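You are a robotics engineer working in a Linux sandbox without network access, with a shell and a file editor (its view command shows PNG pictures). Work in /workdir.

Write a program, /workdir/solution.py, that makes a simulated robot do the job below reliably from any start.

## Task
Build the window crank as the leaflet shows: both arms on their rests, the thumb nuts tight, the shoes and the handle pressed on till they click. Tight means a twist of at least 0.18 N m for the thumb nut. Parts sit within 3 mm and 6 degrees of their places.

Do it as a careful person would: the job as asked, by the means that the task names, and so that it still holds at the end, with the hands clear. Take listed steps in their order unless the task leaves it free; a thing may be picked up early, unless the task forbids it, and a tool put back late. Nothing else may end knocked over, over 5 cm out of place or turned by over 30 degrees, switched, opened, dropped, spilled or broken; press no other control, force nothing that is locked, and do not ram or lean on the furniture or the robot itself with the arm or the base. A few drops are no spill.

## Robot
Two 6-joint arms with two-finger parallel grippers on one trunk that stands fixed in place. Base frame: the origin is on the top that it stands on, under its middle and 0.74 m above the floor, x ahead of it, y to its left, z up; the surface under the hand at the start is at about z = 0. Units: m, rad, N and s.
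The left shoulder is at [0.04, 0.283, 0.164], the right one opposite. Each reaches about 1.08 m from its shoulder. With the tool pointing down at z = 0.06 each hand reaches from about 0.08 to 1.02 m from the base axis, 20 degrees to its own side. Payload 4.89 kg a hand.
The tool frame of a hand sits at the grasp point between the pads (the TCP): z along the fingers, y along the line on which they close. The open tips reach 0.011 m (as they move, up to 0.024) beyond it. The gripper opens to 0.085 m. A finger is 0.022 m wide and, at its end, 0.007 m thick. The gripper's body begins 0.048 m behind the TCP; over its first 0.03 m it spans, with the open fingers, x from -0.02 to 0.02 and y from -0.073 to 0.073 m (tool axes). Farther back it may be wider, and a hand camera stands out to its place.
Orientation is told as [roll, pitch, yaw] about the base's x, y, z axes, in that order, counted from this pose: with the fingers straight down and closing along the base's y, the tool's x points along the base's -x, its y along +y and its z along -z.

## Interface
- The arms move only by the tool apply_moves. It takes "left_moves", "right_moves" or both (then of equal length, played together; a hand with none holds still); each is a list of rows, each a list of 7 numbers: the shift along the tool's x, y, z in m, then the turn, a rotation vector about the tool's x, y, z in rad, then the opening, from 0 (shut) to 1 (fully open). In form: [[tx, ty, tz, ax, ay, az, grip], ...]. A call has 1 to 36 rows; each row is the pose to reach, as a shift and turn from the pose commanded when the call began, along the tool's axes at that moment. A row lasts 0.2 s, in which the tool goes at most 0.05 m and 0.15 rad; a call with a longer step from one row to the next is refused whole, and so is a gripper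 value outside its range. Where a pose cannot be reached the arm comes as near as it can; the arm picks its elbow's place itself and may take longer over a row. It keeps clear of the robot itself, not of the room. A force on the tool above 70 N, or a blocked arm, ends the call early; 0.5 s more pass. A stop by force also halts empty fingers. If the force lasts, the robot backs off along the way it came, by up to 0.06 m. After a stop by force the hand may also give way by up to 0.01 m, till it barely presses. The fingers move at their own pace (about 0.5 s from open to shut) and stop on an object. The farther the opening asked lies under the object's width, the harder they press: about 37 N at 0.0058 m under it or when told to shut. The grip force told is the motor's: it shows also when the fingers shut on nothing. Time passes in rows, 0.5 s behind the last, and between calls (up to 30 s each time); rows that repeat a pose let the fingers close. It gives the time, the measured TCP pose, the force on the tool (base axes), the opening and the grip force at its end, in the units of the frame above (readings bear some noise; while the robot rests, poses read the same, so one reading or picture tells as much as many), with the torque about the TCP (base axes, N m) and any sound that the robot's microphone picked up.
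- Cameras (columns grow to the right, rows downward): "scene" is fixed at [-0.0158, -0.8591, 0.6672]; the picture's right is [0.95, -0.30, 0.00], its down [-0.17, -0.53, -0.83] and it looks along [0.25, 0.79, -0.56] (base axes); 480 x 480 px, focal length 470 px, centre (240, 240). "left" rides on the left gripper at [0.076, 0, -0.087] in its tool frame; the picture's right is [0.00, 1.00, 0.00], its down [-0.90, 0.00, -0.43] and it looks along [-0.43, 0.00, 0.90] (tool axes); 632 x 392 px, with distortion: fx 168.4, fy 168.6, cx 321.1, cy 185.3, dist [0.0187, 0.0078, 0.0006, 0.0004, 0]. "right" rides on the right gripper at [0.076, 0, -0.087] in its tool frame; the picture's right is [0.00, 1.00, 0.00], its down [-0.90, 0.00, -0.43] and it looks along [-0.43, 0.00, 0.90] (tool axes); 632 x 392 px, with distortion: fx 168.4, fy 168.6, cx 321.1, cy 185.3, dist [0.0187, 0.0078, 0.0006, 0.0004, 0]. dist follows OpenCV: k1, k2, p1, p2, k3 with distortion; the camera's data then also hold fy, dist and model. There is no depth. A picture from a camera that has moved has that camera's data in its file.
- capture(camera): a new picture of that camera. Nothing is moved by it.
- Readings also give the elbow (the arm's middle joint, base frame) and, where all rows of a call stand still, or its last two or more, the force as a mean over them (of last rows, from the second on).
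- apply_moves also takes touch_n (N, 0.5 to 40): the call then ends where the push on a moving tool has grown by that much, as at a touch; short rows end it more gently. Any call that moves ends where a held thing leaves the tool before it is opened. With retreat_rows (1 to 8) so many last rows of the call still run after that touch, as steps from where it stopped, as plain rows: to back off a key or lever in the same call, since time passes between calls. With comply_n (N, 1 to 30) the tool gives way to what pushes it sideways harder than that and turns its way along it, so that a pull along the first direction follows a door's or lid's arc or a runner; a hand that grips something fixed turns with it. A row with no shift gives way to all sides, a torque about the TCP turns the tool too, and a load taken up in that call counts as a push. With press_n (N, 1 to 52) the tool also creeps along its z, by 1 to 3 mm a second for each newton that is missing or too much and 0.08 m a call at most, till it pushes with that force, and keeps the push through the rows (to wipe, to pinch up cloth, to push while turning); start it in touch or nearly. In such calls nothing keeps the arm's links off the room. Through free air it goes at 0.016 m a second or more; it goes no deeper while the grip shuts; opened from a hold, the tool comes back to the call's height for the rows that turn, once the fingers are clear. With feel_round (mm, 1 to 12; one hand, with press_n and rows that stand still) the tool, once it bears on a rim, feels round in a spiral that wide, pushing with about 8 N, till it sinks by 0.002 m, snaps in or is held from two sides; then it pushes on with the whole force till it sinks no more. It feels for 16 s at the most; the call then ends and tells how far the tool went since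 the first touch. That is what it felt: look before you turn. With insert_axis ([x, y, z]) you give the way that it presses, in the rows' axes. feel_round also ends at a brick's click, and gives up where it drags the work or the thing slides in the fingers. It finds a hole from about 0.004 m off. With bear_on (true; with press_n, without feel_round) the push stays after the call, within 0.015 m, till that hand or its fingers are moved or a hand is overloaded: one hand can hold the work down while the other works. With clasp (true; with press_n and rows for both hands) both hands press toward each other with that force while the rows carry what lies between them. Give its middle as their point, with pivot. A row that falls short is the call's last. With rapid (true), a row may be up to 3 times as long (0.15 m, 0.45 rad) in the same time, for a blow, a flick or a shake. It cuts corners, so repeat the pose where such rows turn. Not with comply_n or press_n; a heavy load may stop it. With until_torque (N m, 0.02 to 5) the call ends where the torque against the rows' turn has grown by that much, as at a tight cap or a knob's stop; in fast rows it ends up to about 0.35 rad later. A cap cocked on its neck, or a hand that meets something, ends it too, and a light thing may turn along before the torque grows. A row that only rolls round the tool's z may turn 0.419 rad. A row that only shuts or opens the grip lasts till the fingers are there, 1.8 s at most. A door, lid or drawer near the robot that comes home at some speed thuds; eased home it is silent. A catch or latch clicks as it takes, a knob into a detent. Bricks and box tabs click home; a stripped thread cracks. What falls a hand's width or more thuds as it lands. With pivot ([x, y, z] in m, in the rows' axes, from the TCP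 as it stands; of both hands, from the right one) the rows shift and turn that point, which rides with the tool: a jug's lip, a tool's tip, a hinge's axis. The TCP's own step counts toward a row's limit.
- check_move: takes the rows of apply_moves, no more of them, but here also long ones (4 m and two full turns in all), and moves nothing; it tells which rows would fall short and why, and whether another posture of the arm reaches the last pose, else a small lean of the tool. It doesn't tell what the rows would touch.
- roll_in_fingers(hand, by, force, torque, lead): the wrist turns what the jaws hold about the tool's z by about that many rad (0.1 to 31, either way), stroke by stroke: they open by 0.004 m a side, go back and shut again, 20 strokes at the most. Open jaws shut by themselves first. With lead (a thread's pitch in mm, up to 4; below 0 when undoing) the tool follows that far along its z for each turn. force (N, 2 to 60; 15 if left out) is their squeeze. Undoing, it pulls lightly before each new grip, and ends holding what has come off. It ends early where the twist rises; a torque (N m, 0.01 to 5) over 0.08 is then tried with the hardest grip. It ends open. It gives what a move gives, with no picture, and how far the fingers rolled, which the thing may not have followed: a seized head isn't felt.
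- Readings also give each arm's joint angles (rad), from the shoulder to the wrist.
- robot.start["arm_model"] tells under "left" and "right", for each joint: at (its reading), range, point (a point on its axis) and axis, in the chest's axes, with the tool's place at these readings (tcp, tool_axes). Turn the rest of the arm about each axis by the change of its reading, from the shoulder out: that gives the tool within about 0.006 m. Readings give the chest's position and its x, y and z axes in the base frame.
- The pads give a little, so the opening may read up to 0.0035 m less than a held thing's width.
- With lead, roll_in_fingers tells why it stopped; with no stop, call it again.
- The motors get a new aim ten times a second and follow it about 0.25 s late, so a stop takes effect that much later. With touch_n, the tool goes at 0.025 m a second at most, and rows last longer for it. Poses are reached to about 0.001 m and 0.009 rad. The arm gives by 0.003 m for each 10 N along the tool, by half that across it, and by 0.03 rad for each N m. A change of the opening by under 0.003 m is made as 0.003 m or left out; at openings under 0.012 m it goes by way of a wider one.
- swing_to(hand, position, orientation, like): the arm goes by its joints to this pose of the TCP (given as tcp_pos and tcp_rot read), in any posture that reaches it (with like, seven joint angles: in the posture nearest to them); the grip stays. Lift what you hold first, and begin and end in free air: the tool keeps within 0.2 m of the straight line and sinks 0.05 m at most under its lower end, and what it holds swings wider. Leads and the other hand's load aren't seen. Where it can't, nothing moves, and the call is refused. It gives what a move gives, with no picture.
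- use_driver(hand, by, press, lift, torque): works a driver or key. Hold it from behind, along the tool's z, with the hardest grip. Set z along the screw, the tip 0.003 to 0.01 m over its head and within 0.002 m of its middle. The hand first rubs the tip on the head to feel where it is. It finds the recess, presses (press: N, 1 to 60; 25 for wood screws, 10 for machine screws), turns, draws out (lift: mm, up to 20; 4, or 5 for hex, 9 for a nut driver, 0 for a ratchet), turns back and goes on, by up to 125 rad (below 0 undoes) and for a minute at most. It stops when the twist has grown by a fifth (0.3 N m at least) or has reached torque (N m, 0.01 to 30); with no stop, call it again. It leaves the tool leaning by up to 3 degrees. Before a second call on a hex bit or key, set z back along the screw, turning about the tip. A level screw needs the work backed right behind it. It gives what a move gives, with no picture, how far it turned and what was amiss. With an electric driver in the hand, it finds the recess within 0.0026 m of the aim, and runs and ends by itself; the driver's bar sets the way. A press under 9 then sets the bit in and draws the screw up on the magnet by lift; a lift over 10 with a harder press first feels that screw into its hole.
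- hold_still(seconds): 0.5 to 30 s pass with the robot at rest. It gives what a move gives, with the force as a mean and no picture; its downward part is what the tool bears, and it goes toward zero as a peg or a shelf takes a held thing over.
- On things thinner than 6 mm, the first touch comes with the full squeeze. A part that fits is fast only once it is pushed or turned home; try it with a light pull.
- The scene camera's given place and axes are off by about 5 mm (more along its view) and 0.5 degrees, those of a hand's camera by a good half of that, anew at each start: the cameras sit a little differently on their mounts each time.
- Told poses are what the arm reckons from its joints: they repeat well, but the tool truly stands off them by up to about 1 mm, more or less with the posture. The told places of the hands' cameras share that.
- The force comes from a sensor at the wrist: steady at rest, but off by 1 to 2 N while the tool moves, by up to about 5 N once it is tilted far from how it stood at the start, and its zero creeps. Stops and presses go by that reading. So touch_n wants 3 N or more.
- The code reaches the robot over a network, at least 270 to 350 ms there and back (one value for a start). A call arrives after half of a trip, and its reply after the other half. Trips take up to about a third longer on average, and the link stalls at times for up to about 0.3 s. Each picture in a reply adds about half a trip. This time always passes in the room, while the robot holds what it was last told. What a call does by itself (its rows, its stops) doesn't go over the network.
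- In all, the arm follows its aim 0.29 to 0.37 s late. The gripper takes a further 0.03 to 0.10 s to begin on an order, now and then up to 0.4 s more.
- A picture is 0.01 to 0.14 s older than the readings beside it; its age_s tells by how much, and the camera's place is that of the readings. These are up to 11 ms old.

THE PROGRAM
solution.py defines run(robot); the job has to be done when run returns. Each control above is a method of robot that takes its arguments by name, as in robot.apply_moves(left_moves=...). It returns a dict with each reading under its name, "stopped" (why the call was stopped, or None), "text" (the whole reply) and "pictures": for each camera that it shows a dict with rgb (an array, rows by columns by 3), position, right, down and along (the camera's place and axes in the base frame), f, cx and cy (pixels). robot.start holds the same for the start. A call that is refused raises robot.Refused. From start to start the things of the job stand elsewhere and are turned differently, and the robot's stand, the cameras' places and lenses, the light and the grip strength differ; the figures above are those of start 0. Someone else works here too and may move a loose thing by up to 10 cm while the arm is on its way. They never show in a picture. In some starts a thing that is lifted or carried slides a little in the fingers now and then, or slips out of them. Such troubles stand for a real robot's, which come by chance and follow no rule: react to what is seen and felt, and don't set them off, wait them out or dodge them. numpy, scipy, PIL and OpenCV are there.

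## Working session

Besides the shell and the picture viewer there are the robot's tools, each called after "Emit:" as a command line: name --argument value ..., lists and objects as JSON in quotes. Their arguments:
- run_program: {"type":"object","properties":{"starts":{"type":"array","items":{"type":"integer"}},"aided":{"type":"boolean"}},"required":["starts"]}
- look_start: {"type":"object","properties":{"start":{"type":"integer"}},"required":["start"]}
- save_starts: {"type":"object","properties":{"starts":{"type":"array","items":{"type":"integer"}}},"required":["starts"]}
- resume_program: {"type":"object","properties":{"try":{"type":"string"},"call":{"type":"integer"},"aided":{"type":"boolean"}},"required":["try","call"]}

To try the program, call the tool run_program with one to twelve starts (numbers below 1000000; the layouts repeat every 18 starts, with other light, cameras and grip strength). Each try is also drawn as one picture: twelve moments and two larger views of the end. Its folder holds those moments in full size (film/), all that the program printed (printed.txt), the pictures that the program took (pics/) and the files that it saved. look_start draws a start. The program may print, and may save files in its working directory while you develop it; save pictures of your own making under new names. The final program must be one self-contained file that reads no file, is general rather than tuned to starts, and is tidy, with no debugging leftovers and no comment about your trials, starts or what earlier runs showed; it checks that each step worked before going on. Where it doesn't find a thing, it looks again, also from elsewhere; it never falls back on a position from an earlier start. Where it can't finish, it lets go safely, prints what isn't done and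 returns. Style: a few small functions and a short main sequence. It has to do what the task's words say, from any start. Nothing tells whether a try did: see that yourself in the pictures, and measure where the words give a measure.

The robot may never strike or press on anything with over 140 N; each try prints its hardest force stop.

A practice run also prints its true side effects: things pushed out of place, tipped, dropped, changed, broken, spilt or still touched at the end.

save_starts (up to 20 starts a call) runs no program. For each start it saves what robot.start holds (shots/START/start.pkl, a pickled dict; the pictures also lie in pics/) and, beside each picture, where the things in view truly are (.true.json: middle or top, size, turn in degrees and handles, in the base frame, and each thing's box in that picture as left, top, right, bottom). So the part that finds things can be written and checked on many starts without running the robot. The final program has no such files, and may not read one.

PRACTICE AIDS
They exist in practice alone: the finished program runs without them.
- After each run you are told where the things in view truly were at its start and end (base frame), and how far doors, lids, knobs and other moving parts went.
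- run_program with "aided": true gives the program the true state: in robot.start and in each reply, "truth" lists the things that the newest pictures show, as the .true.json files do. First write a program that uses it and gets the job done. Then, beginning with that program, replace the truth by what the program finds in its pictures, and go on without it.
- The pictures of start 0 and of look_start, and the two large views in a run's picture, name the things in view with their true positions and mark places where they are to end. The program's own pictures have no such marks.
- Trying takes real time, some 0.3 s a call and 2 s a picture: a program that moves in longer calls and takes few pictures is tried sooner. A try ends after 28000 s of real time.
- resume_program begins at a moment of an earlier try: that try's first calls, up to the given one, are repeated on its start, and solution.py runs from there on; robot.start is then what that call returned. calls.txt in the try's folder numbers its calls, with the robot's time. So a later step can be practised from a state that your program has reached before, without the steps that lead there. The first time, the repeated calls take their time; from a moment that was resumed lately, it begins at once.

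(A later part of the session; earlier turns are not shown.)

View /workdir/runs/002_start1/pics/000_scene.png

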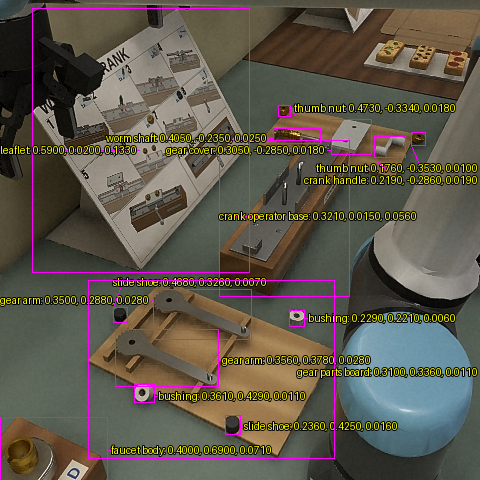

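```bash
cd /workdir; cat > tab.py <<'E'
import json,glob,pickle,sys
for s in range(18):
    seen={}
    for c in ['scene','left','right']:
        for t in json.load(open(f'shots/{s}/pics/000_{c}.true.json'))['things']:
            seen[(t['name'],tuple(t['centre']))]=t
    d=pickle.load(open(f'shots/{s}/start.pkl','rb'))
    print('---',s,d['pictures']['scene']['position'],d['left_tcp_pos'],d['right_tcp_pos'], d['pictures']['left']['f'],d['pictures']['right']['f'])
    for k in sorted(seen):
        t=seen[k]; print('  ',t['name'],t['centre'],t['size'],t['yaw'],t['tilt'],t['foot_top_z'],{a:b for a,b in t.items() if a not in('name','centre','size','yaw','tilt','foot_top_z','box')} or '')
E
python3 tab.py
python3 -c "
from PIL import Image
for k in range(2):
  M=Image.new('RGB',(1440,1440))
  for i in range(9):
    M.paste(Image.open(f'shots/{k*9+i}/pics/000_scene.png'),(i%3*480,i//3*480))
  M.save(f'/tmp/m{k}.png')
"
```

```text
--- 0 [-0.0158 -0.8591  0.6672] [0.5174, 0.2172, 0.3711] [0.5363, -0.1675, 0.3428] 168.4 168.4
   bushing [0.281, 0.162, 0.011] [0.021, 0.021, 0.012] 177.0 90 [0.0, 0.021] 
   bushing [0.318, 0.367, 0.011] [0.021, 0.021, 0.012] -97.0 36 [0.0, 0.023] 
   crank handle [0.169, -0.335, 0.019] [0.019, 0.072, 0.046] -21.0 90 [0.009, 0.028] 
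   crank operator base [0.333, -0.049, 0.056] [0.36, 0.09, 0.113] -90.0 0 [0.0, 0.113] 
   gear arm [0.303, 0.225, 0.028] [0.157, 0.043, 0.014] 177.0 0 [0.021, 0.035] 
   gear arm [0.308, 0.315, 0.028] [0.157, 0.043, 0.014] 177.0 0 [0.021, 0.035] 
   gear cover [0.365, -0.437, 0.015] [0.112, 0.058, 0.018] 161.0 17 [-0.007, 0.036] 
   gear parts board [0.262, 0.272, 0.011] [0.18, 0.29, 0.021] -93.0 0 [0.0, 0.021] 
   leaflet [0.535, 0.03, 0.133] [0.42, 0.193, 0.265] -89.0 0 [0.0, 0.265] 
   thumb nut [0.265, -0.441, 0.009] [0.025, 0.025, 0.017] 176.0 0 [0.0, 0.017] 
   thumb nut [0.442, -0.339, 0.009] [0.025, 0.025, 0.017] -85.0 0 [0.0, 0.017] 
   worm shaft [0.355, -0.285, 0.025] [0.016, 0.016, 0.102] -90.0 90 [0.017, 0.033] 
--- 1 [0.0601 0.7814 0.6549] [0.4878, 0.3744, 0.3157] [0.5601, -0.0311, 0.3235] 168.4 168.4
   bushing [0.229, 0.221, 0.006] [0.021, 0.021, 0.012] 159.0 0 [0.0, 0.012] 
   bushing [0.361, 0.429, 0.011] [0.021, 0.021, 0.012] 128.0 38 [-0.002, 0.025] 
   crank handle [0.219, -0.286, 0.019] [0.019, 0.072, 0.046] -20.0 90 [0.009, 0.028] 
   crank operator base [0.321, 0.015, 0.056] [0.36, 0.09, 0.113] -91.0 0 [0.0, 0.113] 
   faucet body [0.4, 0.69, 0.071] [0.3, 0.12, 0.142] -90.0 0 [0.0, 0.142] 
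   gear arm [0.35, 0.288, 0.028] [0.157, 0.043, 0.014] 176.0 0 [0.021, 0.035] 
   gear arm [0.356, 0.378, 0.028] [0.157, 0.043, 0.014] 176.0 0 [0.021, 0.035] 
   gear cover [0.305, -0.285, 0.018] [0.112, 0.058, 0.018] -90.0 0 [0.009, 0.027] 
   gear parts board [0.31, 0.336, 0.011] [0.18, 0.29, 0.021] -94.0 0 [0.0, 0.021] 
   leaflet [0.59, 0.02, 0.133] [0.42, 0.193, 0.265] -90.0 0 [0.0, 0.265] 
   slide shoe [0.236, 0.425, 0.016] [0.018, 0.018, 0.014] -146.0 0 [0.009, 0.023] 
   slide shoe [0.468, 0.326, 0.007] [0.018, 0.018, 0.014] -141.0 0 [0.0, 0.014] 
   thumb nut [0.176, -0.353, 0.01] [0.025, 0.025, 0.017] -3.0 11 [-0.001, 0.021] 
   thumb nut [0.473, -0.334, 0.018] [0.025, 0.025, 0.017] 75.0 0 [0.009, 0.026] 
   worm shaft [0.405, -0.235, 0.025] [0.016, 0.016, 0.102] -90.0 90 [0.017, 0.033] 
--- 2 [-0.5269 -1.2588  1.1436] [0.5869, 0.2882, 0.2881] [0.5068, -0.2402, 0.3726] 168.4 168.4
   bushing [0.189, 0.38, 0.006] [0.021, 0.021, 0.012] 99.0 0 [0.0, 0.012] 
   bushing [0.265, 0.358, 0.015] [0.021, 0.021, 0.012] 108.0 0 [0.009, 0.021] 
   crank handle [0.219, -0.336, 0.019] [0.019, 0.072, 0.046] -21.0 90 [0.009, 0.028] 
   crank operator base [0.36, -0.048, 0.056] [0.36, 0.09, 0.113] -89.0 0 [0.0, 0.113] 
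   gear arm [0.373, 0.23, 0.028] [0.157, 0.043, 0.014] 180.0 0 [0.021, 0.035] 
   gear arm [0.373, 0.32, 0.028] [0.157, 0.043, 0.014] 180.0 0 [0.021, 0.035] 
   gear cover [0.343, -0.44, 0.014] [0.112, 0.058, 0.018] 11.0 19 [-0.007, 0.034] 
   gear parts board [0.33, 0.275, 0.011] [0.18, 0.29, 0.021] -90.0 0 [0.0, 0.021] 
   leaflet [0.59, -0.03, 0.133] [0.42, 0.193, 0.265] -90.0 0 [0.0, 0.265] 
   slide shoe [0.215, 0.193, 0.016] [0.018, 0.018, 0.014] 22.0 0 [0.009, 0.023] 
   slide shoe [0.23, 0.306, 0.016] [0.018, 0.018, 0.014] -2.0 0 [0.009, 0.023] 
   thumb nut [0.4, -0.345, 0.018] [0.025, 0.025, 0.017] 29.0 0 [0.009, 0.026] 
   thumb nut [0.462, -0.232, 0.009] [0.025, 0.025, 0.017] -142.0 0 [0.0, 0.017] 
   worm parts board [0.33, -0.335, 0.013] [0.18, 0.29, 0.026] -90.0 0 [0.0, 0.026] 
   worm shaft [0.405, -0.285, 0.025] [0.016, 0.016, 0.102] -90.0 90 [0.017, 0.033] 
--- 3 [-0.7391  1.1268  0.7593] [0.3165, 0.7901, 0.3235] [0.3811, 0.0721, 0.37] 168.4 168.4
   bushing [0.259, 0.418, 0.015] [0.021, 0.021, 0.012] -108.0 0 [0.009, 0.021] 
   bushing [0.324, 0.529, 0.006] [0.021, 0.021, 0.012] 74.0 0 [0.0, 0.012] 
   crank handle [0.219, -0.185, 0.019] [0.019, 0.072, 0.046] -21.0 90 [0.009, 0.028] 
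   crank operator base [0.315, 0.111, 0.056] [0.36, 0.09, 0.113] -122.0 0 [0.0, 0.113] 
   faucet body [0.4, 0.79, 0.071] [0.3, 0.12, 0.142] -90.0 0 [0.0, 0.142] 
   gear arm [0.365, 0.371, 0.028] [0.157, 0.043, 0.014] 179.0 0 [0.021, 0.035] 
   gear arm [0.366, 0.461, 0.028] [0.157, 0.043, 0.014] 179.0 0 [0.021, 0.035] 
   gear cover [0.305, -0.185, 0.018] [0.112, 0.058, 0.018] -90.0 0 [0.009, 0.027] 
   leaflet [0.593, 0.119, 0.133] [0.42, 0.193, 0.265] -89.0 0 [0.0, 0.265] 
   slide shoe [0.159, 0.332, 0.009] [0.018, 0.018, 0.014] 88.0 86 [-0.001, 0.018] 
   slide shoe [0.202, 0.528, 0.007] [0.018, 0.018, 0.014] -123.0 0 [0.0, 0.014] 
   thumb nut [0.272, -0.269, 0.018] [0.025, 0.025, 0.017] 2.0 0 [0.009, 0.026] 
   thumb nut [0.424, -0.273, 0.018] [0.025, 0.025, 0.017] -157.0 0 [0.009, 0.026] 
   worm parts board [0.33, -0.185, 0.013] [0.18, 0.29, 0.026] -90.0 0 [0.0, 0.026] 
   worm shaft [0.405, -0.135, 0.025] [0.016, 0.016, 0.102] -90.0 90 [0.017, 0.033] 
--- 4 [0.0312 0.1731 1.1139] [0.6136, 0.4009, 0.3438] [0.5577, -0.0619, 0.3183] 168.4 168.4
   bushing [0.407, 0.43, 0.006] [0.021, 0.021, 0.012] 13.0 0 [0.0, 0.012] 
   bushing [0.489, 0.353, 0.006] [0.021, 0.021, 0.012] 92.0 0 [0.0, 0.012] 
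   crank handle [0.219, -0.286, 0.019] [0.019, 0.072, 0.046] -20.0 90 [0.009, 0.028] 
   crank operator base [0.316, 0.018, 0.056] [0.36, 0.09, 0.113] -107.0 0 [0.0, 0.113] 
   gear arm [0.373, 0.28, 0.028] [0.157, 0.043, 0.014] 180.0 0 [0.021, 0.035] 
   gear arm [0.373, 0.37, 0.028] [0.157, 0.043, 0.014] 180.0 0 [0.021, 0.035] 
   gear cover [0.305, -0.285, 0.018] [0.112, 0.058, 0.018] -90.0 0 [0.009, 0.027] 
   gear parts board [0.33, 0.325, 0.011] [0.18, 0.29, 0.021] -90.0 0 [0.0, 0.021] 
   leaflet [0.594, 0.012, 0.133] [0.42, 0.193, 0.265] -91.0 0 [0.0, 0.265] 
   slide shoe [0.492, 0.293, 0.007] [0.018, 0.018, 0.014] -118.0 0 [0.0, 0.014] 
   thumb nut [0.263, -0.385, 0.01] [0.025, 0.025, 0.017] -47.0 10 [-0.002, 0.021] 
   thumb nut [0.398, -0.274, 0.018] [0.025, 0.025, 0.017] 146.0 0 [0.009, 0.026] 
   worm parts board [0.33, -0.285, 0.013] [0.18, 0.29, 0.026] -90.0 0 [0.0, 0.026] 
   worm shaft [0.405, -0.235, 0.025] [0.016, 0.016, 0.102] -90.0 90 [0.017, 0.033] 
--- 5 [0.0412 0.8135 0.7527] [0.5402, 0.4595, 0.3279] [0.5553, -0.079, 0.3567] 168.4 168.4
   bushing [0.192, 0.355, 0.015] [0.021, 0.021, 0.012] 36.0 0 [0.009, 0.021] 
   bushing [0.365, 0.228, 0.011] [0.021, 0.021, 0.012] 123.0 39 [-0.002, 0.025] 
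   crank operator base [0.331, 0.011, 0.056] [0.36, 0.09, 0.113] 77.0 0 [0.0, 0.113] 
   faucet body [0.4, 0.69, 0.071] [0.3, 0.12, 0.142] -90.0 0 [0.0, 0.142] 
   gear arm [0.373, 0.28, 0.028] [0.157, 0.043, 0.014] -180.0 0 [0.021, 0.035] 
   gear arm [0.373, 0.37, 0.028] [0.157, 0.043, 0.014] -180.0 0 [0.021, 0.035] 
   gear cover [0.325, -0.342, 0.018] [0.112, 0.058, 0.018] -110.0 0 [0.009, 0.027] 
   gear parts board [0.33, 0.325, 0.011] [0.18, 0.29, 0.021] -90.0 0 [0.0, 0.021] 
   leaflet [0.59, 0.02, 0.133] [0.42, 0.193, 0.265] -90.0 0 [0.0, 0.265] 
   slide shoe [0.202, 0.411, 0.016] [0.018, 0.018, 0.014] 78.0 0 [0.009, 0.023] 
   slide shoe [0.211, 0.242, 0.016] [0.018, 0.018, 0.014] -86.0 0 [0.009, 0.023] 
   thumb nut [0.409, -0.281, 0.018] [0.025, 0.025, 0.017] -147.0 0 [0.009, 0.026] 
   thumb nut [0.484, -0.365, 0.012] [0.025, 0.025, 0.017] -178.0 57 [-0.003, 0.027] 
   worm shaft [0.405, -0.235, 0.025] [0.016, 0.016, 0.102] -90.0 90 [0.017, 0.033] 
--- 6 [0.0382 0.3508 1.0882] [0.5036, 0.4675, 0.3174] [0.5585, -0.0588, 0.3155] 168.4 168.4
   bushing [0.308, 0.43, 0.006] [0.021, 0.021, 0.012] -48.0 0 [0.0, 0.012] 
   crank handle [0.219, -0.286, 0.019] [0.019, 0.072, 0.046] -19.0 90 [0.009, 0.028] 
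   crank operator base [0.347, 0.022, 0.056] [0.36, 0.09, 0.113] -91.0 0 [0.0, 0.113] 
   faucet body [0.4, 0.69, 0.071] [0.3, 0.12, 0.142] -90.0 0 [0.0, 0.142] 
   gear arm [0.373, 0.28, 0.028] [0.157, 0.043, 0.014] 180.0 0 [0.021, 0.035] 
   gear arm [0.373, 0.37, 0.028] [0.157, 0.043, 0.014] 180.0 0 [0.021, 0.035] 
   gear cover [0.298, -0.229, 0.018] [0.112, 0.058, 0.018] 89.0 0 [0.009, 0.027] 
   gear parts board [0.33, 0.325, 0.011] [0.18, 0.29, 0.021] -90.0 0 [0.0, 0.021] 
   leaflet [0.595, 0.038, 0.133] [0.42, 0.193, 0.265] -90.0 0 [0.0, 0.265] 
   slide shoe [0.197, 0.414, 0.016] [0.018, 0.018, 0.014] -118.0 0 [0.009, 0.023] 
   slide shoe [0.368, 0.222, 0.009] [0.018, 0.018, 0.014] 175.0 86 [-0.004, 0.022] 
   thumb nut [0.29, -0.384, 0.01] [0.025, 0.025, 0.017] -176.0 11 [-0.001, 0.021] 
   thumb nut [0.425, -0.295, 0.018] [0.025, 0.025, 0.017] -119.0 0 [0.009, 0.026] 
   worm parts board [0.33, -0.285, 0.013] [0.18, 0.29, 0.026] -90.0 0 [0.0, 0.026] 
   worm shaft [0.405, -0.235, 0.025] [0.016, 0.016, 0.102] -90.0 90 [0.017, 0.033] 
--- 7 [0.0249 0.7403 0.6453] [0.5054, 0.2448, 0.2971] [0.5269, -0.1914, 0.3386] 168.4 168.4
   bushing [0.182, 0.329, 0.006] [0.021, 0.021, 0.012] -93.0 0 [0.0, 0.012] 
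   bushing [0.267, 0.157, 0.015] [0.021, 0.021, 0.012] -8.0 0 [0.009, 0.021] 
   crank handle [0.219, -0.386, 0.019] [0.019, 0.072, 0.046] -20.0 90 [0.009, 0.028] 
   crank operator base [0.351, -0.076, 0.056] [0.36, 0.09, 0.113] -85.0 0 [0.0, 0.113] 
   faucet body [0.4, 0.59, 0.071] [0.3, 0.12, 0.142] -90.0 0 [0.0, 0.142] 
   gear arm [0.373, 0.18, 0.028] [0.157, 0.043, 0.014] 180.0 0 [0.021, 0.035] 
   gear arm [0.373, 0.27, 0.028] [0.157, 0.043, 0.014] 180.0 0 [0.021, 0.035] 
   gear cover [0.305, -0.385, 0.018] [0.112, 0.058, 0.018] -90.0 0 [0.009, 0.027] 
   gear parts board [0.33, 0.225, 0.011] [0.18, 0.29, 0.021] -90.0 0 [0.0, 0.021] 
   leaflet [0.588, -0.062, 0.133] [0.42, 0.193, 0.265] -90.0 0 [0.0, 0.265] 
   slide shoe [0.16, 0.195, 0.007] [0.018, 0.018, 0.014] 146.0 180 [0.0, 0.014] 
   slide shoe [0.222, 0.23, 0.016] [0.018, 0.018, 0.014] 46.0 0 [0.009, 0.023] 
   thumb nut [0.206, -0.274, 0.013] [0.025, 0.025, 0.017] 9.0 90 [-0.005, 0.03] 
   thumb nut [0.491, -0.347, 0.009] [0.025, 0.025, 0.017] -131.0 0 [0.0, 0.017] 
   worm parts board [0.33, -0.385, 0.013] [0.18, 0.29, 0.026] -90.0 0 [0.0, 0.026] 
   worm shaft [0.405, -0.335, 0.025] [0.016, 0.016, 0.102] -90.0 90 [0.017, 0.033] 
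--- 8 [-1.028e-01  3.000e-04  8.348e-01] [0.3799, 0.6776, 0.3161] [0.5366, -0.165, 0.3746] 168.4 168.4
   bushing [0.169, 0.406, 0.011] [0.021, 0.021, 0.012] -86.0 90 [-0.004, 0.025] 
   bushing [0.187, 0.327, 0.015] [0.021, 0.021, 0.012] 133.0 0 [0.009, 0.021] 
   crank handle [0.212, -0.293, 0.019] [0.019, 0.072, 0.046] -28.0 90 [0.009, 0.028] 
   crank operator base [0.329, 0.023, 0.056] [0.36, 0.09, 0.113] -90.0 0 [0.0, 0.113] 
   faucet body [0.4, 0.69, 0.071] [0.3, 0.12, 0.142] -90.0 0 [0.0, 0.142] 
   gear arm [0.373, 0.28, 0.028] [0.157, 0.043, 0.014] 180.0 0 [0.021, 0.035] 
   gear arm [0.373, 0.37, 0.028] [0.157, 0.043, 0.014] 180.0 0 [0.021, 0.035] 
   gear cover [0.322, -0.384, 0.018] [0.112, 0.058, 0.018] -1.0 0 [0.009, 0.027] 
   leaflet [0.59, 0.02, 0.133] [0.42, 0.193, 0.265] -90.0 0 [0.0, 0.265] 
   slide shoe [0.164, 0.272, 0.009] [0.018, 0.018, 0.014] 76.0 86 [-0.001, 0.018] 
   slide shoe [0.274, 0.425, 0.007] [0.018, 0.018, 0.014] 43.0 0 [0.0, 0.014] 
   thumb nut [0.397, -0.188, 0.009] [0.025, 0.025, 0.017] -173.0 0 [0.0, 0.017] 
   thumb nut [0.409, -0.32, 0.018] [0.025, 0.025, 0.017] -20.0 0 [0.009, 0.026] 
   worm parts board [0.323, -0.307, 0.013] [0.18, 0.29, 0.026] -97.0 0 [0.0, 0.026] 
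   worm shaft [0.403, -0.267, 0.025] [0.016, 0.016, 0.102] -97.0 90 [0.017, 0.033] 
--- 9 [ 0.0143 -0.77    0.5282] [0.3282, 0.7395, 0.2789] [0.4737, -0.03, 0.2916] 168.4 168.4
   bushing [0.18, 0.411, 0.015] [0.021, 0.021, 0.012] 149.0 0 [0.009, 0.021] 
   bushing [0.202, 0.349, 0.015] [0.021, 0.021, 0.012] 96.0 0 [0.009, 0.021] 
   crank handle [0.169, -0.286, 0.019] [0.019, 0.072, 0.046] -20.0 90 [0.009, 0.028] 
   crank operator base [0.259, 0.044, 0.056] [0.36, 0.09, 0.113] 137.0 0 [0.0, 0.113] 
   faucet body [0.35, 0.69, 0.071] [0.3, 0.12, 0.142] -90.0 0 [0.0, 0.142] 
   gear arm [0.315, 0.419, 0.028] [0.157, 0.043, 0.014] -173.0 0 [0.021, 0.035] 
   gear arm [0.326, 0.33, 0.028] [0.157, 0.043, 0.014] -173.0 0 [0.021, 0.035] 
   gear cover [0.255, -0.285, 0.018] [0.112, 0.058, 0.018] -90.0 0 [0.009, 0.027] 
   leaflet [0.542, 0.028, 0.133] [0.42, 0.193, 0.265] -89.0 0 [0.0, 0.265] 
   leaflet [0.544, 1.03, 0.133] [0.42, 0.193, 0.265] -90.0 0 [0.0, 0.265] 
   slide shoe [0.155, 0.311, 0.016] [0.018, 0.018, 0.014] 132.0 0 [0.009, 0.023] 
   slide shoe [0.203, 0.277, 0.016] [0.018, 0.018, 0.014] 157.0 0 [0.009, 0.023] 
   thumb nut [0.191, -0.351, 0.018] [0.025, 0.025, 0.017] 71.0 0 [0.009, 0.026] 
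   thumb nut [0.217, -0.186, 0.012] [0.025, 0.025, 0.017] -11.0 52 [-0.007, 0.03] 
   worm parts board [0.28, -0.285, 0.013] [0.18, 0.29, 0.026] -90.0 0 [0.0, 0.026] 
   worm shaft [0.355, -0.235, 0.025] [0.016, 0.016, 0.102] -90.0 90 [0.017, 0.033] 
--- 10 [-0.4133 -0.9201  0.9524] [0.58, 0.1957, 0.3292] [0.6102, -0.2822, 0.3444] 168.4 168.4
   bushing [0.167, 0.312, 0.011] [0.021, 0.021, 0.012] -112.0 90 [-0.004, 0.025] 
   bushing [0.19, 0.123, 0.011] [0.021, 0.021, 0.012] -180.0 40 [0.0, 0.023] 
   crank handle [0.219, -0.386, 0.019] [0.019, 0.072, 0.046] -20.0 90 [0.009, 0.028] 
   crank operator base [0.371, -0.082, 0.056] [0.36, 0.09, 0.113] -91.0 0 [0.0, 0.113] 
   gear arm [0.371, 0.176, 0.028] [0.157, 0.043, 0.014] -180.0 0 [0.021, 0.035] 
   gear arm [0.371, 0.266, 0.028] [0.157, 0.043, 0.014] -180.0 0 [0.021, 0.035] 
   gear cover [0.305, -0.385, 0.018] [0.112, 0.058, 0.018] -90.0 0 [0.009, 0.027] 
   gear parts board [0.328, 0.22, 0.011] [0.18, 0.29, 0.021] -90.0 0 [0.0, 0.021] 
   leaflet [0.594, -0.088, 0.133] [0.42, 0.193, 0.265] -91.0 0 [0.0, 0.265] 
   slide shoe [0.259, 0.229, 0.016] [0.018, 0.018, 0.014] -151.0 0 [0.009, 0.023] 
   slide shoe [0.271, 0.329, 0.007] [0.018, 0.018, 0.014] 134.0 0 [0.0, 0.014] 
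   thumb nut [0.237, -0.491, 0.009] [0.025, 0.025, 0.017] 44.0 0 [0.0, 0.017] 
   thumb nut [0.376, -0.491, 0.009] [0.025, 0.025, 0.017] -116.0 0 [0.0, 0.017] 
   worm shaft [0.405, -0.335, 0.025] [0.016, 0.016, 0.102] -90.0 90 [0.017, 0.033] 
--- 11 [-0.3487 -1.0184  0.8381] [0.638, 0.2469, 0.2871] [0.5078, -0.2382, 0.3431] 168.4 168.4
   bushing [0.247, 0.181, 0.015] [0.021, 0.021, 0.012] 57.0 0 [0.009, 0.021] 
   bushing [0.263, 0.333, 0.006] [0.021, 0.021, 0.012] -40.0 0 [0.0, 0.012] 
   crank handle [0.215, -0.392, 0.019] [0.019, 0.072, 0.046] -21.0 90 [0.009, 0.028] 
   crank operator base [0.386, -0.065, 0.056] [0.36, 0.09, 0.113] -87.0 0 [0.0, 0.113] 
   gear arm [0.373, 0.18, 0.028] [0.157, 0.043, 0.014] 180.0 0 [0.021, 0.035] 
   gear arm [0.373, 0.27, 0.028] [0.157, 0.043, 0.014] 180.0 0 [0.021, 0.035] 
   gear cover [0.324, -0.441, 0.018] [0.112, 0.058, 0.018] -118.0 0 [0.009, 0.027] 
   gear parts board [0.33, 0.225, 0.011] [0.18, 0.29, 0.021] -90.0 0 [0.0, 0.021] 
   leaflet [0.59, -0.08, 0.133] [0.42, 0.193, 0.265] -90.0 0 [0.0, 0.265] 
   slide shoe [0.171, 0.272, 0.007] [0.018, 0.018, 0.014] 140.0 0 [0.0, 0.014] 
   slide shoe [0.188, 0.174, 0.016] [0.018, 0.018, 0.014] 110.0 0 [0.009, 0.023] 
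   thumb nut [0.22, -0.315, 0.018] [0.025, 0.025, 0.017] -89.0 0 [0.009, 0.026] 
   thumb nut [0.33, -0.295, 0.012] [0.025, 0.025, 0.017] -36.0 51 [-0.007, 0.031] 
   worm parts board [0.326, -0.394, 0.013] [0.18, 0.29, 0.026] -91.0 0 [0.0, 0.026] 
   worm shaft [0.402, -0.346, 0.025] [0.016, 0.016, 0.102] -91.0 90 [0.017, 0.033] 
--- 12 [-0.015  -0.889   0.5579] [0.6431, 0.4736, 0.3342] [0.5556, -0.0802, 0.3627] 168.4 168.4
   bushing [0.291, 0.39, 0.015] [0.021, 0.021, 0.012] -110.0 0 [0.009, 0.021] 
   crank handle [0.219, -0.286, 0.019] [0.019, 0.072, 0.046] -20.0 90 [0.009, 0.028] 
   crank operator base [0.417, 0.03, 0.056] [0.36, 0.09, 0.113] -89.0 0 [0.0, 0.113] 
   faucet body [0.4, 0.69, 0.071] [0.3, 0.12, 0.142] -90.0 0 [0.0, 0.142] 
   gear arm [0.423, 0.421, 0.028] [0.157, 0.043, 0.014] -170.0 0 [0.021, 0.035] 
   gear arm [0.439, 0.332, 0.028] [0.157, 0.043, 0.014] -170.0 0 [0.021, 0.035] 
   gear cover [0.312, -0.321, 0.018] [0.112, 0.058, 0.018] 93.0 0 [0.009, 0.027] 
   gear parts board [0.388, 0.369, 0.011] [0.18, 0.29, 0.021] -80.0 0 [0.0, 0.021] 
   leaflet [0.593, 0.019, 0.133] [0.42, 0.193, 0.265] -89.0 0 [0.0, 0.265] 
   slide shoe [0.263, 0.342, 0.016] [0.018, 0.018, 0.014] -65.0 0 [0.009, 0.023] 
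   slide shoe [0.304, 0.222, 0.007] [0.018, 0.018, 0.014] 30.0 0 [0.0, 0.014] 
   thumb nut [0.441, -0.175, 0.013] [0.025, 0.025, 0.017] 90.0 90 [0.0, 0.025] 
   thumb nut [0.486, -0.392, 0.009] [0.025, 0.025, 0.017] -152.0 0 [0.0, 0.017] 
   worm shaft [0.405, -0.235, 0.025] [0.016, 0.016, 0.102] -90.0 90 [0.017, 0.033] 
--- 13 [-0.478  -1.6303  1.0993] [0.4729, -0.0403, 0.2796] [0.4434, -0.6687, 0.2772] 168.4 168.4
   bushing [0.383, -0.128, 0.006] [0.021, 0.021, 0.012] -69.0 0 [0.0, 0.012] 
   bushing [0.442, -0.062, 0.006] [0.021, 0.021, 0.012] 48.0 0 [0.0, 0.012] 
   crank handle [0.154, -0.636, 0.019] [0.019, 0.072, 0.046] -25.0 90 [0.009, 0.028] 
   crank operator base [0.296, -0.339, 0.056] [0.36, 0.09, 0.113] -93.0 0 [0.0, 0.113] 
   gear arm [0.323, -0.07, 0.028] [0.157, 0.043, 0.014] -180.0 0 [0.021, 0.035] 
   gear arm [0.323, 0.02, 0.028] [0.157, 0.043, 0.014] -180.0 0 [0.021, 0.035] 
   gear cover [0.126, -0.737, 0.009] [0.112, 0.058, 0.018] -15.0 4 [-0.001, 0.02] 
   gear parts board [0.28, -0.025, 0.011] [0.18, 0.29, 0.021] -90.0 0 [0.0, 0.021] 
   leaflet [0.541, -0.338, 0.133] [0.42, 0.193, 0.265] -89.0 0 [0.0, 0.265] 
   slide shoe [0.134, 0.078, 0.009] [0.018, 0.018, 0.014] 15.0 86 [-0.001, 0.018] 
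   thumb nut [0.371, -0.739, 0.018] [0.025, 0.025, 0.017] 6.0 0 [0.009, 0.026] 
   thumb nut [0.394, -0.641, 0.018] [0.025, 0.025, 0.017] -144.0 0 [0.009, 0.026] 
   worm parts board [0.265, -0.643, 0.013] [0.18, 0.29, 0.026] -94.0 0 [0.0, 0.026] 
   worm shaft [0.343, -0.598, 0.025] [0.016, 0.016, 0.102] -94.0 90 [0.017, 0.033] 
--- 14 [-0.0436  0.7818  0.6885] [0.5402, 0.3865, 0.3591] [0.5555, -0.08, 0.3578] 168.4 168.4
   bushing [0.176, 0.389, 0.011] [0.021, 0.021, 0.012] 0.0 31 [0.0, 0.021] 
   bushing [0.337, 0.432, 0.006] [0.021, 0.021, 0.012] 129.0 0 [0.0, 0.012] 
   crank operator base [0.396, 0.03, 0.056] [0.36, 0.09, 0.113] -81.0 0 [0.0, 0.113] 
   gear arm [0.373, 0.28, 0.028] [0.157, 0.043, 0.014] 180.0 0 [0.021, 0.035] 
   gear arm [0.373, 0.37, 0.028] [0.157, 0.043, 0.014] 180.0 0 [0.021, 0.035] 
   gear cover [0.419, -0.381, 0.015] [0.112, 0.058, 0.018] 86.0 8 [-0.002, 0.031] 
   gear parts board [0.33, 0.325, 0.011] [0.18, 0.29, 0.021] -90.0 0 [0.0, 0.021] 
   leaflet [0.59, 0.017, 0.133] [0.42, 0.193, 0.265] -89.0 0 [0.0, 0.265] 
   slide shoe [0.218, 0.217, 0.009] [0.018, 0.018, 0.014] -163.0 86 [-0.004, 0.022] 
   slide shoe [0.27, 0.424, 0.007] [0.018, 0.018, 0.014] 157.0 0 [0.0, 0.014] 
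   thumb nut [0.328, -0.371, 0.018] [0.025, 0.025, 0.017] 114.0 0 [0.009, 0.026] 
   worm shaft [0.405, -0.235, 0.025] [0.016, 0.016, 0.102] -90.0 90 [0.017, 0.033] 
--- 15 [-0.427  -0.7699  1.5408] [0.5429, 0.1419, 0.2878] [0.5132, -0.282, 0.2875] 168.4 168.4
   bushing [0.121, 0.247, 0.006] [0.021, 0.021, 0.012] -44.0 0 [0.0, 0.012] 
   bushing [0.216, 0.332, 0.006] [0.021, 0.021, 0.012] 49.0 0 [0.0, 0.012] 
   crank operator base [0.322, -0.071, 0.056] [0.36, 0.09, 0.113] -75.0 0 [0.0, 0.113] 
   gear arm [0.323, 0.18, 0.028] [0.157, 0.043, 0.014] -180.0 0 [0.021, 0.035] 
   gear arm [0.323, 0.27, 0.028] [0.157, 0.043, 0.014] -180.0 0 [0.021, 0.035] 
   gear cover [0.257, -0.331, 0.018] [0.112, 0.058, 0.018] -96.0 0 [0.009, 0.027] 
   gear parts board [0.28, 0.225, 0.011] [0.18, 0.29, 0.021] -90.0 0 [0.0, 0.021] 
   leaflet [0.54, -0.08, 0.133] [0.42, 0.193, 0.265] -90.0 0 [0.0, 0.265] 
   slide shoe [0.125, 0.174, 0.011] [0.018, 0.018, 0.014] 79.0 38 [0.0, 0.022] 
   slide shoe [0.219, 0.18, 0.016] [0.018, 0.018, 0.014] 32.0 0 [0.009, 0.023] 
   thumb nut [0.257, -0.417, 0.018] [0.025, 0.025, 0.017] -180.0 0 [0.009, 0.026] 
   thumb nut [0.44, -0.365, 0.009] [0.025, 0.025, 0.017] 37.0 0 [0.0, 0.017] 
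   worm parts board [0.28, -0.385, 0.013] [0.18, 0.29, 0.026] -90.0 0 [0.0, 0.026] 
   worm shaft [0.355, -0.335, 0.025] [0.016, 0.016, 0.102] -90.0 90 [0.017, 0.033] 
--- 16 [-0.43   -1.4151  1.0617] [0.6419, 0.4051, 0.3242] [0.5133, -0.2818, 0.2721] 168.4 168.4
   bushing [0.178, 0.361, 0.011] [0.021, 0.021, 0.012] 88.0 38 [0.0, 0.023] 
   crank handle [0.203, -0.335, 0.019] [0.019, 0.072, 0.046] -17.0 90 [0.009, 0.028] 
   crank operator base [0.364, -0.02, 0.056] [0.36, 0.09, 0.113] -93.0 0 [0.0, 0.113] 
   faucet body [0.4, 0.64, 0.071] [0.3, 0.12, 0.142] -90.0 0 [0.0, 0.142] 
   gear arm [0.373, 0.23, 0.028] [0.157, 0.043, 0.014] 180.0 0 [0.021, 0.035] 
   gear arm [0.373, 0.32, 0.028] [0.157, 0.043, 0.014] 180.0 0 [0.021, 0.035] 
   gear cover [0.199, -0.438, 0.013] [0.112, 0.058, 0.018] 8.0 19 [-0.007, 0.034] 
   leaflet [0.594, -0.015, 0.133] [0.42, 0.193, 0.265] -90.0 0 [0.0, 0.265] 
   slide shoe [0.176, 0.236, 0.007] [0.018, 0.018, 0.014] 146.0 0 [0.0, 0.014] 
   thumb nut [0.276, -0.293, 0.018] [0.025, 0.025, 0.017] -122.0 0 [0.009, 0.026] 
   thumb nut [0.41, -0.308, 0.018] [0.025, 0.025, 0.017] -79.0 0 [0.009, 0.026] 
   worm parts board [0.314, -0.329, 0.013] [0.18, 0.29, 0.026] -87.0 0 [0.0, 0.026] 
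   worm shaft [0.386, -0.274, 0.025] [0.016, 0.016, 0.102] -87.0 90 [0.017, 0.033] 
--- 17 [ 0.0105 -0.8715  0.5023] [0.4898, 0.2733, 0.3457] [0.5444, -0.1375, 0.268] 168.4 168.4
   bushing [0.17, 0.307, 0.015] [0.021, 0.021, 0.012] -154.0 0 [0.009, 0.021] 
   bushing [0.25, 0.263, 0.015] [0.021, 0.021, 0.012] 1.0 0 [0.009, 0.021] 
   crank handle [0.202, -0.282, 0.019] [0.019, 0.072, 0.046] -21.0 90 [0.009, 0.028] 
   crank operator base [0.336, 0.015, 0.056] [0.36, 0.09, 0.113] -115.0 0 [0.0, 0.113] 
   gear arm [0.338, 0.4, 0.028] [0.157, 0.043, 0.014] -169.0 0 [0.021, 0.035] 
   gear arm [0.356, 0.312, 0.028] [0.157, 0.043, 0.014] -169.0 0 [0.021, 0.035] 
   gear cover [0.468, -0.332, 0.015] [0.112, 0.058, 0.018] -4.0 8 [-0.002, 0.031] 
   gear parts board [0.304, 0.348, 0.011] [0.18, 0.29, 0.021] -79.0 0 [0.0, 0.021] 
   leaflet [0.581, -0.05, 0.133] [0.42, 0.193, 0.265] -89.0 0 [0.0, 0.265] 
   slide shoe [0.213, 0.225, 0.007] [0.018, 0.018, 0.014] -167.0 0 [0.0, 0.014] 
   slide shoe [0.244, 0.344, 0.016] [0.018, 0.018, 0.014] -147.0 0 [0.009, 0.023] 
   thumb nut [0.332, -0.363, 0.018] [0.025, 0.025, 0.017] 175.0 0 [0.009, 0.026] 
   thumb nut [0.46, -0.392, 0.009] [0.025, 0.025, 0.017] -176.0 0 [0.0, 0.017] 
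   worm parts board [0.313, -0.283, 0.013] [0.18, 0.29, 0.026] -91.0 0 [0.0, 0.026] 
   worm shaft [0.389, -0.234, 0.025] [0.016, 0.016, 0.102] -91.0 90 [0.017, 0.033] 
```

View /tmp/m0.png

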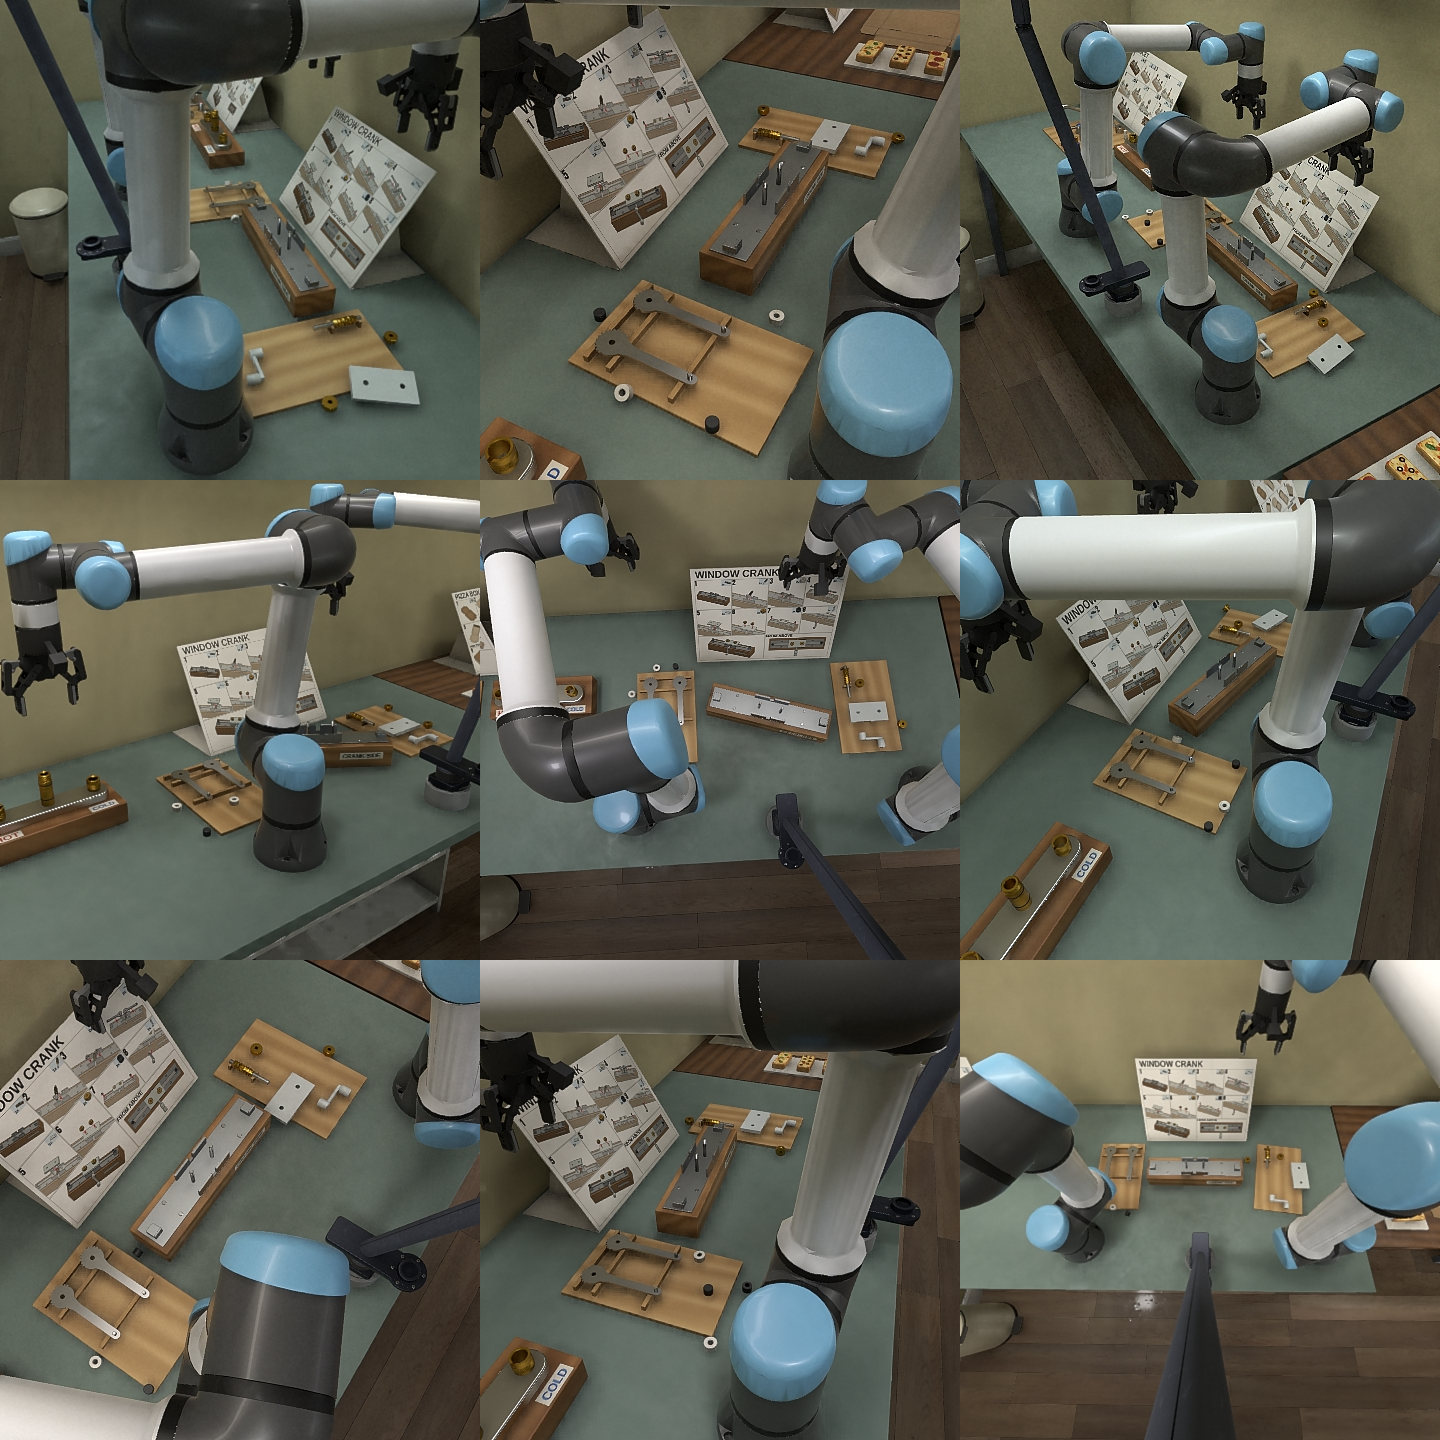

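```bash
cd /workdir; mkdir -p dev; cat > dev/ex.py <<'E'
import numpy as np, pickle
from scipy.spatial.transform import Rotation as Rot
R0=np.diag([-1.,1,-1])
def rpy(r,p,y): return Rot.from_euler('xyz',[r,p,y]).as_matrix()@R0
CAM=np.array([0.076,0,-0.087])
class Hand:
    def __init__(s,robot,side):
        s.r=robot;s.side=side;s.grip=1.0;s.note(robot.start)
    def note(s,d):
        s.d=d;s.p=np.array(d[s.side+'_tcp_pos']);s.R=rpy(*d[s.side+'_tcp_rot'])
    def rows(s,p,R,grip,step=0.04):
        t=s.R.T@(np.array(p)-s.p);a=Rot.from_matrix(s.R.T@R).as_rotvec()
        n=int(max(1,np.ceil(np.linalg.norm(t)/step),np.ceil(np.linalg.norm(a)/0.14)))
        return [[*(t*k/n),*(a*k/n),grip] for k in range(1,n+1)]
    def go(s,p,R=None,grip=None,step=0.04,**kw):
        if R is None:R=s.R
        if grip is not None:s.grip=grip
        rows=s.rows(p,R,s.grip,step)
        d=s.r.apply_moves(**{s.side+'_moves':[[float(v) for v in r] for r in rows]},**kw)
        s.note(d)
        if d['stopped']:print('STOP',d['stopped'])
        return d
    def snap(s,name):
        d=s.r.capture(camera=s.side)
        pickle.dump(d,open(name+'.pkl','wb'))
        return d
E
cat dev/ex.py > solution.py; cat >> solution.py <<'E'
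def run(robot):
    print(robot.start.keys()); print(dir(robot))
    R=Hand(robot,'right');L=Hand(robot,'left')
    d=L.go([0.35,0.35,0.37]);print(d.keys());print(d['text'])
    n=np.array([-0.89,0,0.45]);up=np.array([0.45,0,0.89]);c=np.array([0.507,0.03,0.133])
    R.go([0.3,-0.1,0.35])
    Rm=rpy(0,-1.0,0)
    k=0
    for v in (0.04,-0.05):
      for y in (-0.12,0,0.12):
        cam=c+n*0.165+up*v+[0,y,0]
        Rm=rpy(0,-1.1,0)
        d=R.go(cam-Rm@CAM,Rm);print(R.p,d['right_joint angles'])
        d=R.snap(f'leaf{k}');k+=1
    print(d.keys());print(d['text'])
E
```

```text
(no output)
```

```bash
cd /workdir; python3 - <<'E'
exec(open('dev/ex.py').read())
n=np.array([-0.89,0,0.45]);up=np.array([0.45,0,0.89]);c=np.array([0.507,0.03,0.133])
for Rm in [rpy(0,-1.1,0),rpy(0,-0.66,0),rpy(0,-1.1,np.pi),rpy(0,1.1,np.pi),rpy(0,0.5,np.pi)]:
    cam=c+n*0.165
    print(cam,cam-Rm@CAM,Rm[:,2],Rm@[-0.43,0,0.9], (cam-Rm@CAM-c)@n)
E
```

```text
[0.36015 0.03    0.20725] [0.47215835 0.03       0.2355189 ] [ 0.89120736  0.         -0.45359612] [ 0.99713296  0.         -0.02501734] 0.07714257601750678
[0.36015 0.03    0.20725] [0.47353058 0.03       0.18511756] [ 0.61311685  0.         -0.78999223] [ 0.89150183  0.         -0.44735276] 0.05324068808758487
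[0.36015 0.03    0.20725] [0.24814165 0.03       0.2355189 ] [-8.91207360e-01  1.09141424e-16 -4.53596121e-01] [-9.97132956e-01  1.22113568e-16 -2.50173445e-02] 0.27651743110307275
[0.36015 0.03    0.20725] [0.40321174 0.03       0.10005538] [ 8.91207360e-01 -1.09141424e-16 -4.53596121e-01] [ 6.07040292e-01 -7.43409950e-17 -7.91455674e-01] 0.07754647589575671
[0.36015 0.03    0.20725] [0.33516375 0.03       0.09446398] [ 4.79425539e-01 -5.87126951e-17 -8.77582562e-01] [ 5.41224831e-02 -6.62809257e-18 -9.95977287e-01] 0.13559305431386956
```

```bash
cd /workdir; sed -i 's/rpy(0,-1.1,0)/rpy(0,-0.66,0)/; s/n\*0.165/n*0.15/; s/(0.04,-0.05)/(0.08,0.0,-0.04)/; s/(-0.12,0,0.12)/(-0.15,-0.05,0.05,0.15)/' solution.py; tail -15 solution.py
```

```text
def run(robot):
    print(robot.start.keys()); print(dir(robot))
    R=Hand(robot,'right');L=Hand(robot,'left')
    d=L.go([0.35,0.35,0.37]);print(d.keys());print(d['text'])
    n=np.array([-0.89,0,0.45]);up=np.array([0.45,0,0.89]);c=np.array([0.507,0.03,0.133])
    R.go([0.3,-0.1,0.35])
    Rm=rpy(0,-1.0,0)
    k=0
    for v in (0.08,0.0,-0.04):
      for y in (-0.15,-0.05,0.05,0.15):
        cam=c+n*0.15+up*v+[0,y,0]
        Rm=rpy(0,-0.66,0)
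        d=R.go(cam-Rm@CAM,Rm);print(R.p,d['right_joint angles'])
        d=R.snap(f'leaf{k}');k+=1
    print(d.keys());print(d['text'])
```

Emit:
run_program --starts '[0]'

```text
start 0: the program ran to its end; ended at 32 s after 26 calls; force stops 0; side effects: none; picture: runs/003_start0/film.png
truly, at the start (base frame, m): crank operator base middle [0.333, -0.049, 0.056], turned -90.0 degrees; bushing middle [0.281, 0.162, 0.011], turned 177.0 degrees; gear arm middle [0.308, 0.315, 0.028], turned 177.0 degrees; bushing middle [0.318, 0.367, 0.011], turned -97.0 degrees; gear arm middle [0.303, 0.225, 0.028], turned 177.0 degrees; worm shaft middle [0.355, -0.285, 0.025], turned -90.0 degrees; gear cover middle [0.365, -0.437, 0.015], turned 161.0 degrees; thumb nut middle [0.265, -0.441, 0.009], turned 176.0 degrees; thumb nut middle [0.442, -0.339, 0.009], turned -85.0 degrees; crank handle middle [0.169, -0.335, 0.019], turned -21.0 degrees; leaflet middle [0.535, 0.03, 0.133], turned -89.0 degrees; gear parts board middle [0.262, 0.272, 0.011], turned -93.0 degrees
truly, at the end (base frame, m): crank operator base middle [0.333, -0.049, 0.056], turned -90.0 degrees; bushing middle [0.281, 0.162, 0.011], turned 177.0 degrees; gear arm middle [0.308, 0.315, 0.028], turned 177.0 degrees; bushing middle [0.318, 0.367, 0.011], turned -97.0 degrees; gear arm middle [0.303, 0.225, 0.028], turned 177.0 degrees; worm shaft middle [0.355, -0.285, 0.025], turned -90.0 degrees; gear cover middle [0.365, -0.437, 0.015], turned 161.0 degrees; slide shoe middle [0.129, 0.294, 0.016], turned 75.0 degrees; thumb nut middle [0.265, -0.441, 0.009], turned 176.0 degrees; slide shoe middle [0.12, 0.19, 0.016], turned 132.0 degrees; thumb nut middle [0.442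, -0.339, 0.009], turned -85.0 degrees; crank handle middle [0.169, -0.335, 0.019], turned -21.0 degrees; leaflet middle [0.535, 0.03, 0.133], turned -89.0 degrees; gear parts board middle [0.262, 0.272, 0.011], turned -93.0 degrees; faucet body middle [0.35, 0.64, 0.071], turned -90.0 degrees
 '__doc__', '__eq__', '__firstlineno__', '__format__', '__ge__', '__getattr__', '__getattribute__', '__getstate__', '__gt__', '__hash__', '__init__', '__init_subclass__', '__le__', '__lt__', '__module__', '__ne__', '__new__', '__reduce__', '__reduce_ex__', '__repr__', '__setattr__', '__sizeof__', '__static_attributes__', '__str__', '__subclasshook__', '__weakref__', '_answer', '_n', 'start']
dict_keys(['stopped', 'text', 'clock', 'left_tcp_pos', 'left_tcp_rot', 'left_force', 'left_wrist_torque', 'left_opening', 'left_grip_force', 'left_joint angles', 'left_elbow', 'right_tcp_pos', 'right_tcp_rot', 'right_force', 'right_wrist_torque', 'right_opening', 'right_grip_force', 'right_joint angles', 'right_elbow', "left joints allow a turn about the tool's z of", 'chest position', 'chest axes', 'pictures'])
clock: 2.0
left_tcp_pos: [0.3499, 0.35, 0.3701]
left_tcp_rot: [-0.005, -0.002, 0.002]
left_force: [-0.4, 0.0, 0.0]
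left_wrist_torque: [0.02, -0.07, 0.01]
left_opening: 0.0853
left_grip_force: 0.1
left_joint angles: [-0.234, -0.538, 0.0, 1.895, 1.358, 1.566, -0.232]
left_elbow: [-0.1499, 0.3631, 0.529]
right_tcp_pos: [0.5363, -0.1675, 0.3428]
right_tcp_rot: [0.002, -0.002, 0.0]
right_force: [0.2, -0.2, -0.1]
right_wrist_torque: [0.03, 0.04, 0.0]
right_opening: 0.0853
right_grip_force: 0.1
right_joint angles: [0.236, 0.07, 0.0, 1.51, 1.581, 1.569, 0.236]
right_elbow: [0.087, -0.4062, 0.5878]
left joints allow a turn about the tool's z of: [2.793, -3.142]
chest position: [0.0001, 0.0, 0.164]
chest axes: [[1.0, 0.0001, 0.0], [-0.0001, 1.0, 0.0], [0.0, 0.0, 1.0]]
[ 0.5218 -0.1198  0.2483] [0.449, -0.007, 0.0, 2.129, 2.728, 1.836, 0.363]
[ 0.5229 -0.0199  0.25  ] [0.637, 0.157, 0.0, 1.936, 2.646, 1.944, 0.531]
[0.5236 0.0801 0.2505] [0.78, 0.328, 0.0, 1.698, 2.527, 2.016, 0.665]
[0.5217 0.18   0.2496] [0.892, 0.51, 0.0, 1.422, 2.388, 2.075, 0.773]
[ 0.4885 -0.12    0.1762] [0.483, 0.066, 0.0, 2.293, 2.967, 1.854, 0.391]
[ 0.4871 -0.0194  0.178 ] [0.686, 0.216, 0.0, 2.082, 2.84, 1.97, 0.576]
[0.4864 0.0795 0.1779] [0.826, 0.374, 0.0, 1.847, 2.704, 2.039, 0.709]
[0.4868 0.1801 0.1794] [0.932, 0.543, 0.0, 1.559, 2.532, 2.087, 0.82]
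[ 0.4706 -0.1205  0.1418] [0.506, 0.12, 0.0, 2.361, 3.082, 1.868, 0.407]
[ 0.4694 -0.0191  0.1427] [0.71, 0.264, 0.0, 2.145, 2.939, 1.983, 0.593]
[0.4688 0.0797 0.1428] [0.848, 0.408, 0.0, 1.902, 2.78, 2.042, 0.735]
[0.4687 0.1799 0.144 ] [0.955, 0.571, 0.0, 1.62, 2.613, 2.096, 0.841]
dict_keys(['stopped', 'text', 'taken', 'pictures'])
taken
```

```bash
cd /workdir; ls runs/003_start0 runs/003_start0/pics | head -90 | tr '\n' ' '; head -c 1500 runs/003_start0/calls.txt; ls
```

```text
runs/003_start0: calls.txt film film.png leaf0.pkl leaf1.pkl leaf10.pkl leaf11.pkl leaf2.pkl leaf3.pkl leaf4.pkl leaf5.pkl leaf6.pkl leaf7.pkl leaf8.pkl leaf9.pkl pics printed.txt solution.py  runs/003_start0/pics: 000_left.json 000_left.png 000_right.json 000_right.png 000_scene.json 000_scene.png 005_right.json 005_right.png 007_right.json 007_right.png 009_right.json 009_right.png 012_right.json 012_right.png 014_right.json 014_right.png 017_right.json 017_right.png 019_right.json 019_right.png 021_right.json 021_right.png 024_right.json 024_right.png 026_right.json 026_right.png 028_right.json 028_right.png 031_right.json 031_right.png 1 2.0 s apply_moves
2 4.3 s apply_moves
3 6.6 s apply_moves
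4 7.0 s capture
5 8.7 s apply_moves
6 9.0 s capture
7 10.7 s apply_moves
8 11.1 s capture
9 12.8 s apply_moves
10 13.2 s capture
11 16.0 s apply_moves
12 16.4 s capture
13 18.1 s apply_moves
14 18.4 s capture
15 20.3 s apply_moves
16 20.6 s capture
17 22.4 s apply_moves
18 22.7 s capture
19 25.4 s apply_moves
20 25.7 s capture
21 27.4 s apply_moves
22 27.7 s capture
23 29.5 s apply_moves
24 29.8 s capture
25 31.8 s apply_moves
26 32.1 s capture
dev
pics
runs
shots
solution.py
start0
tab.py
```

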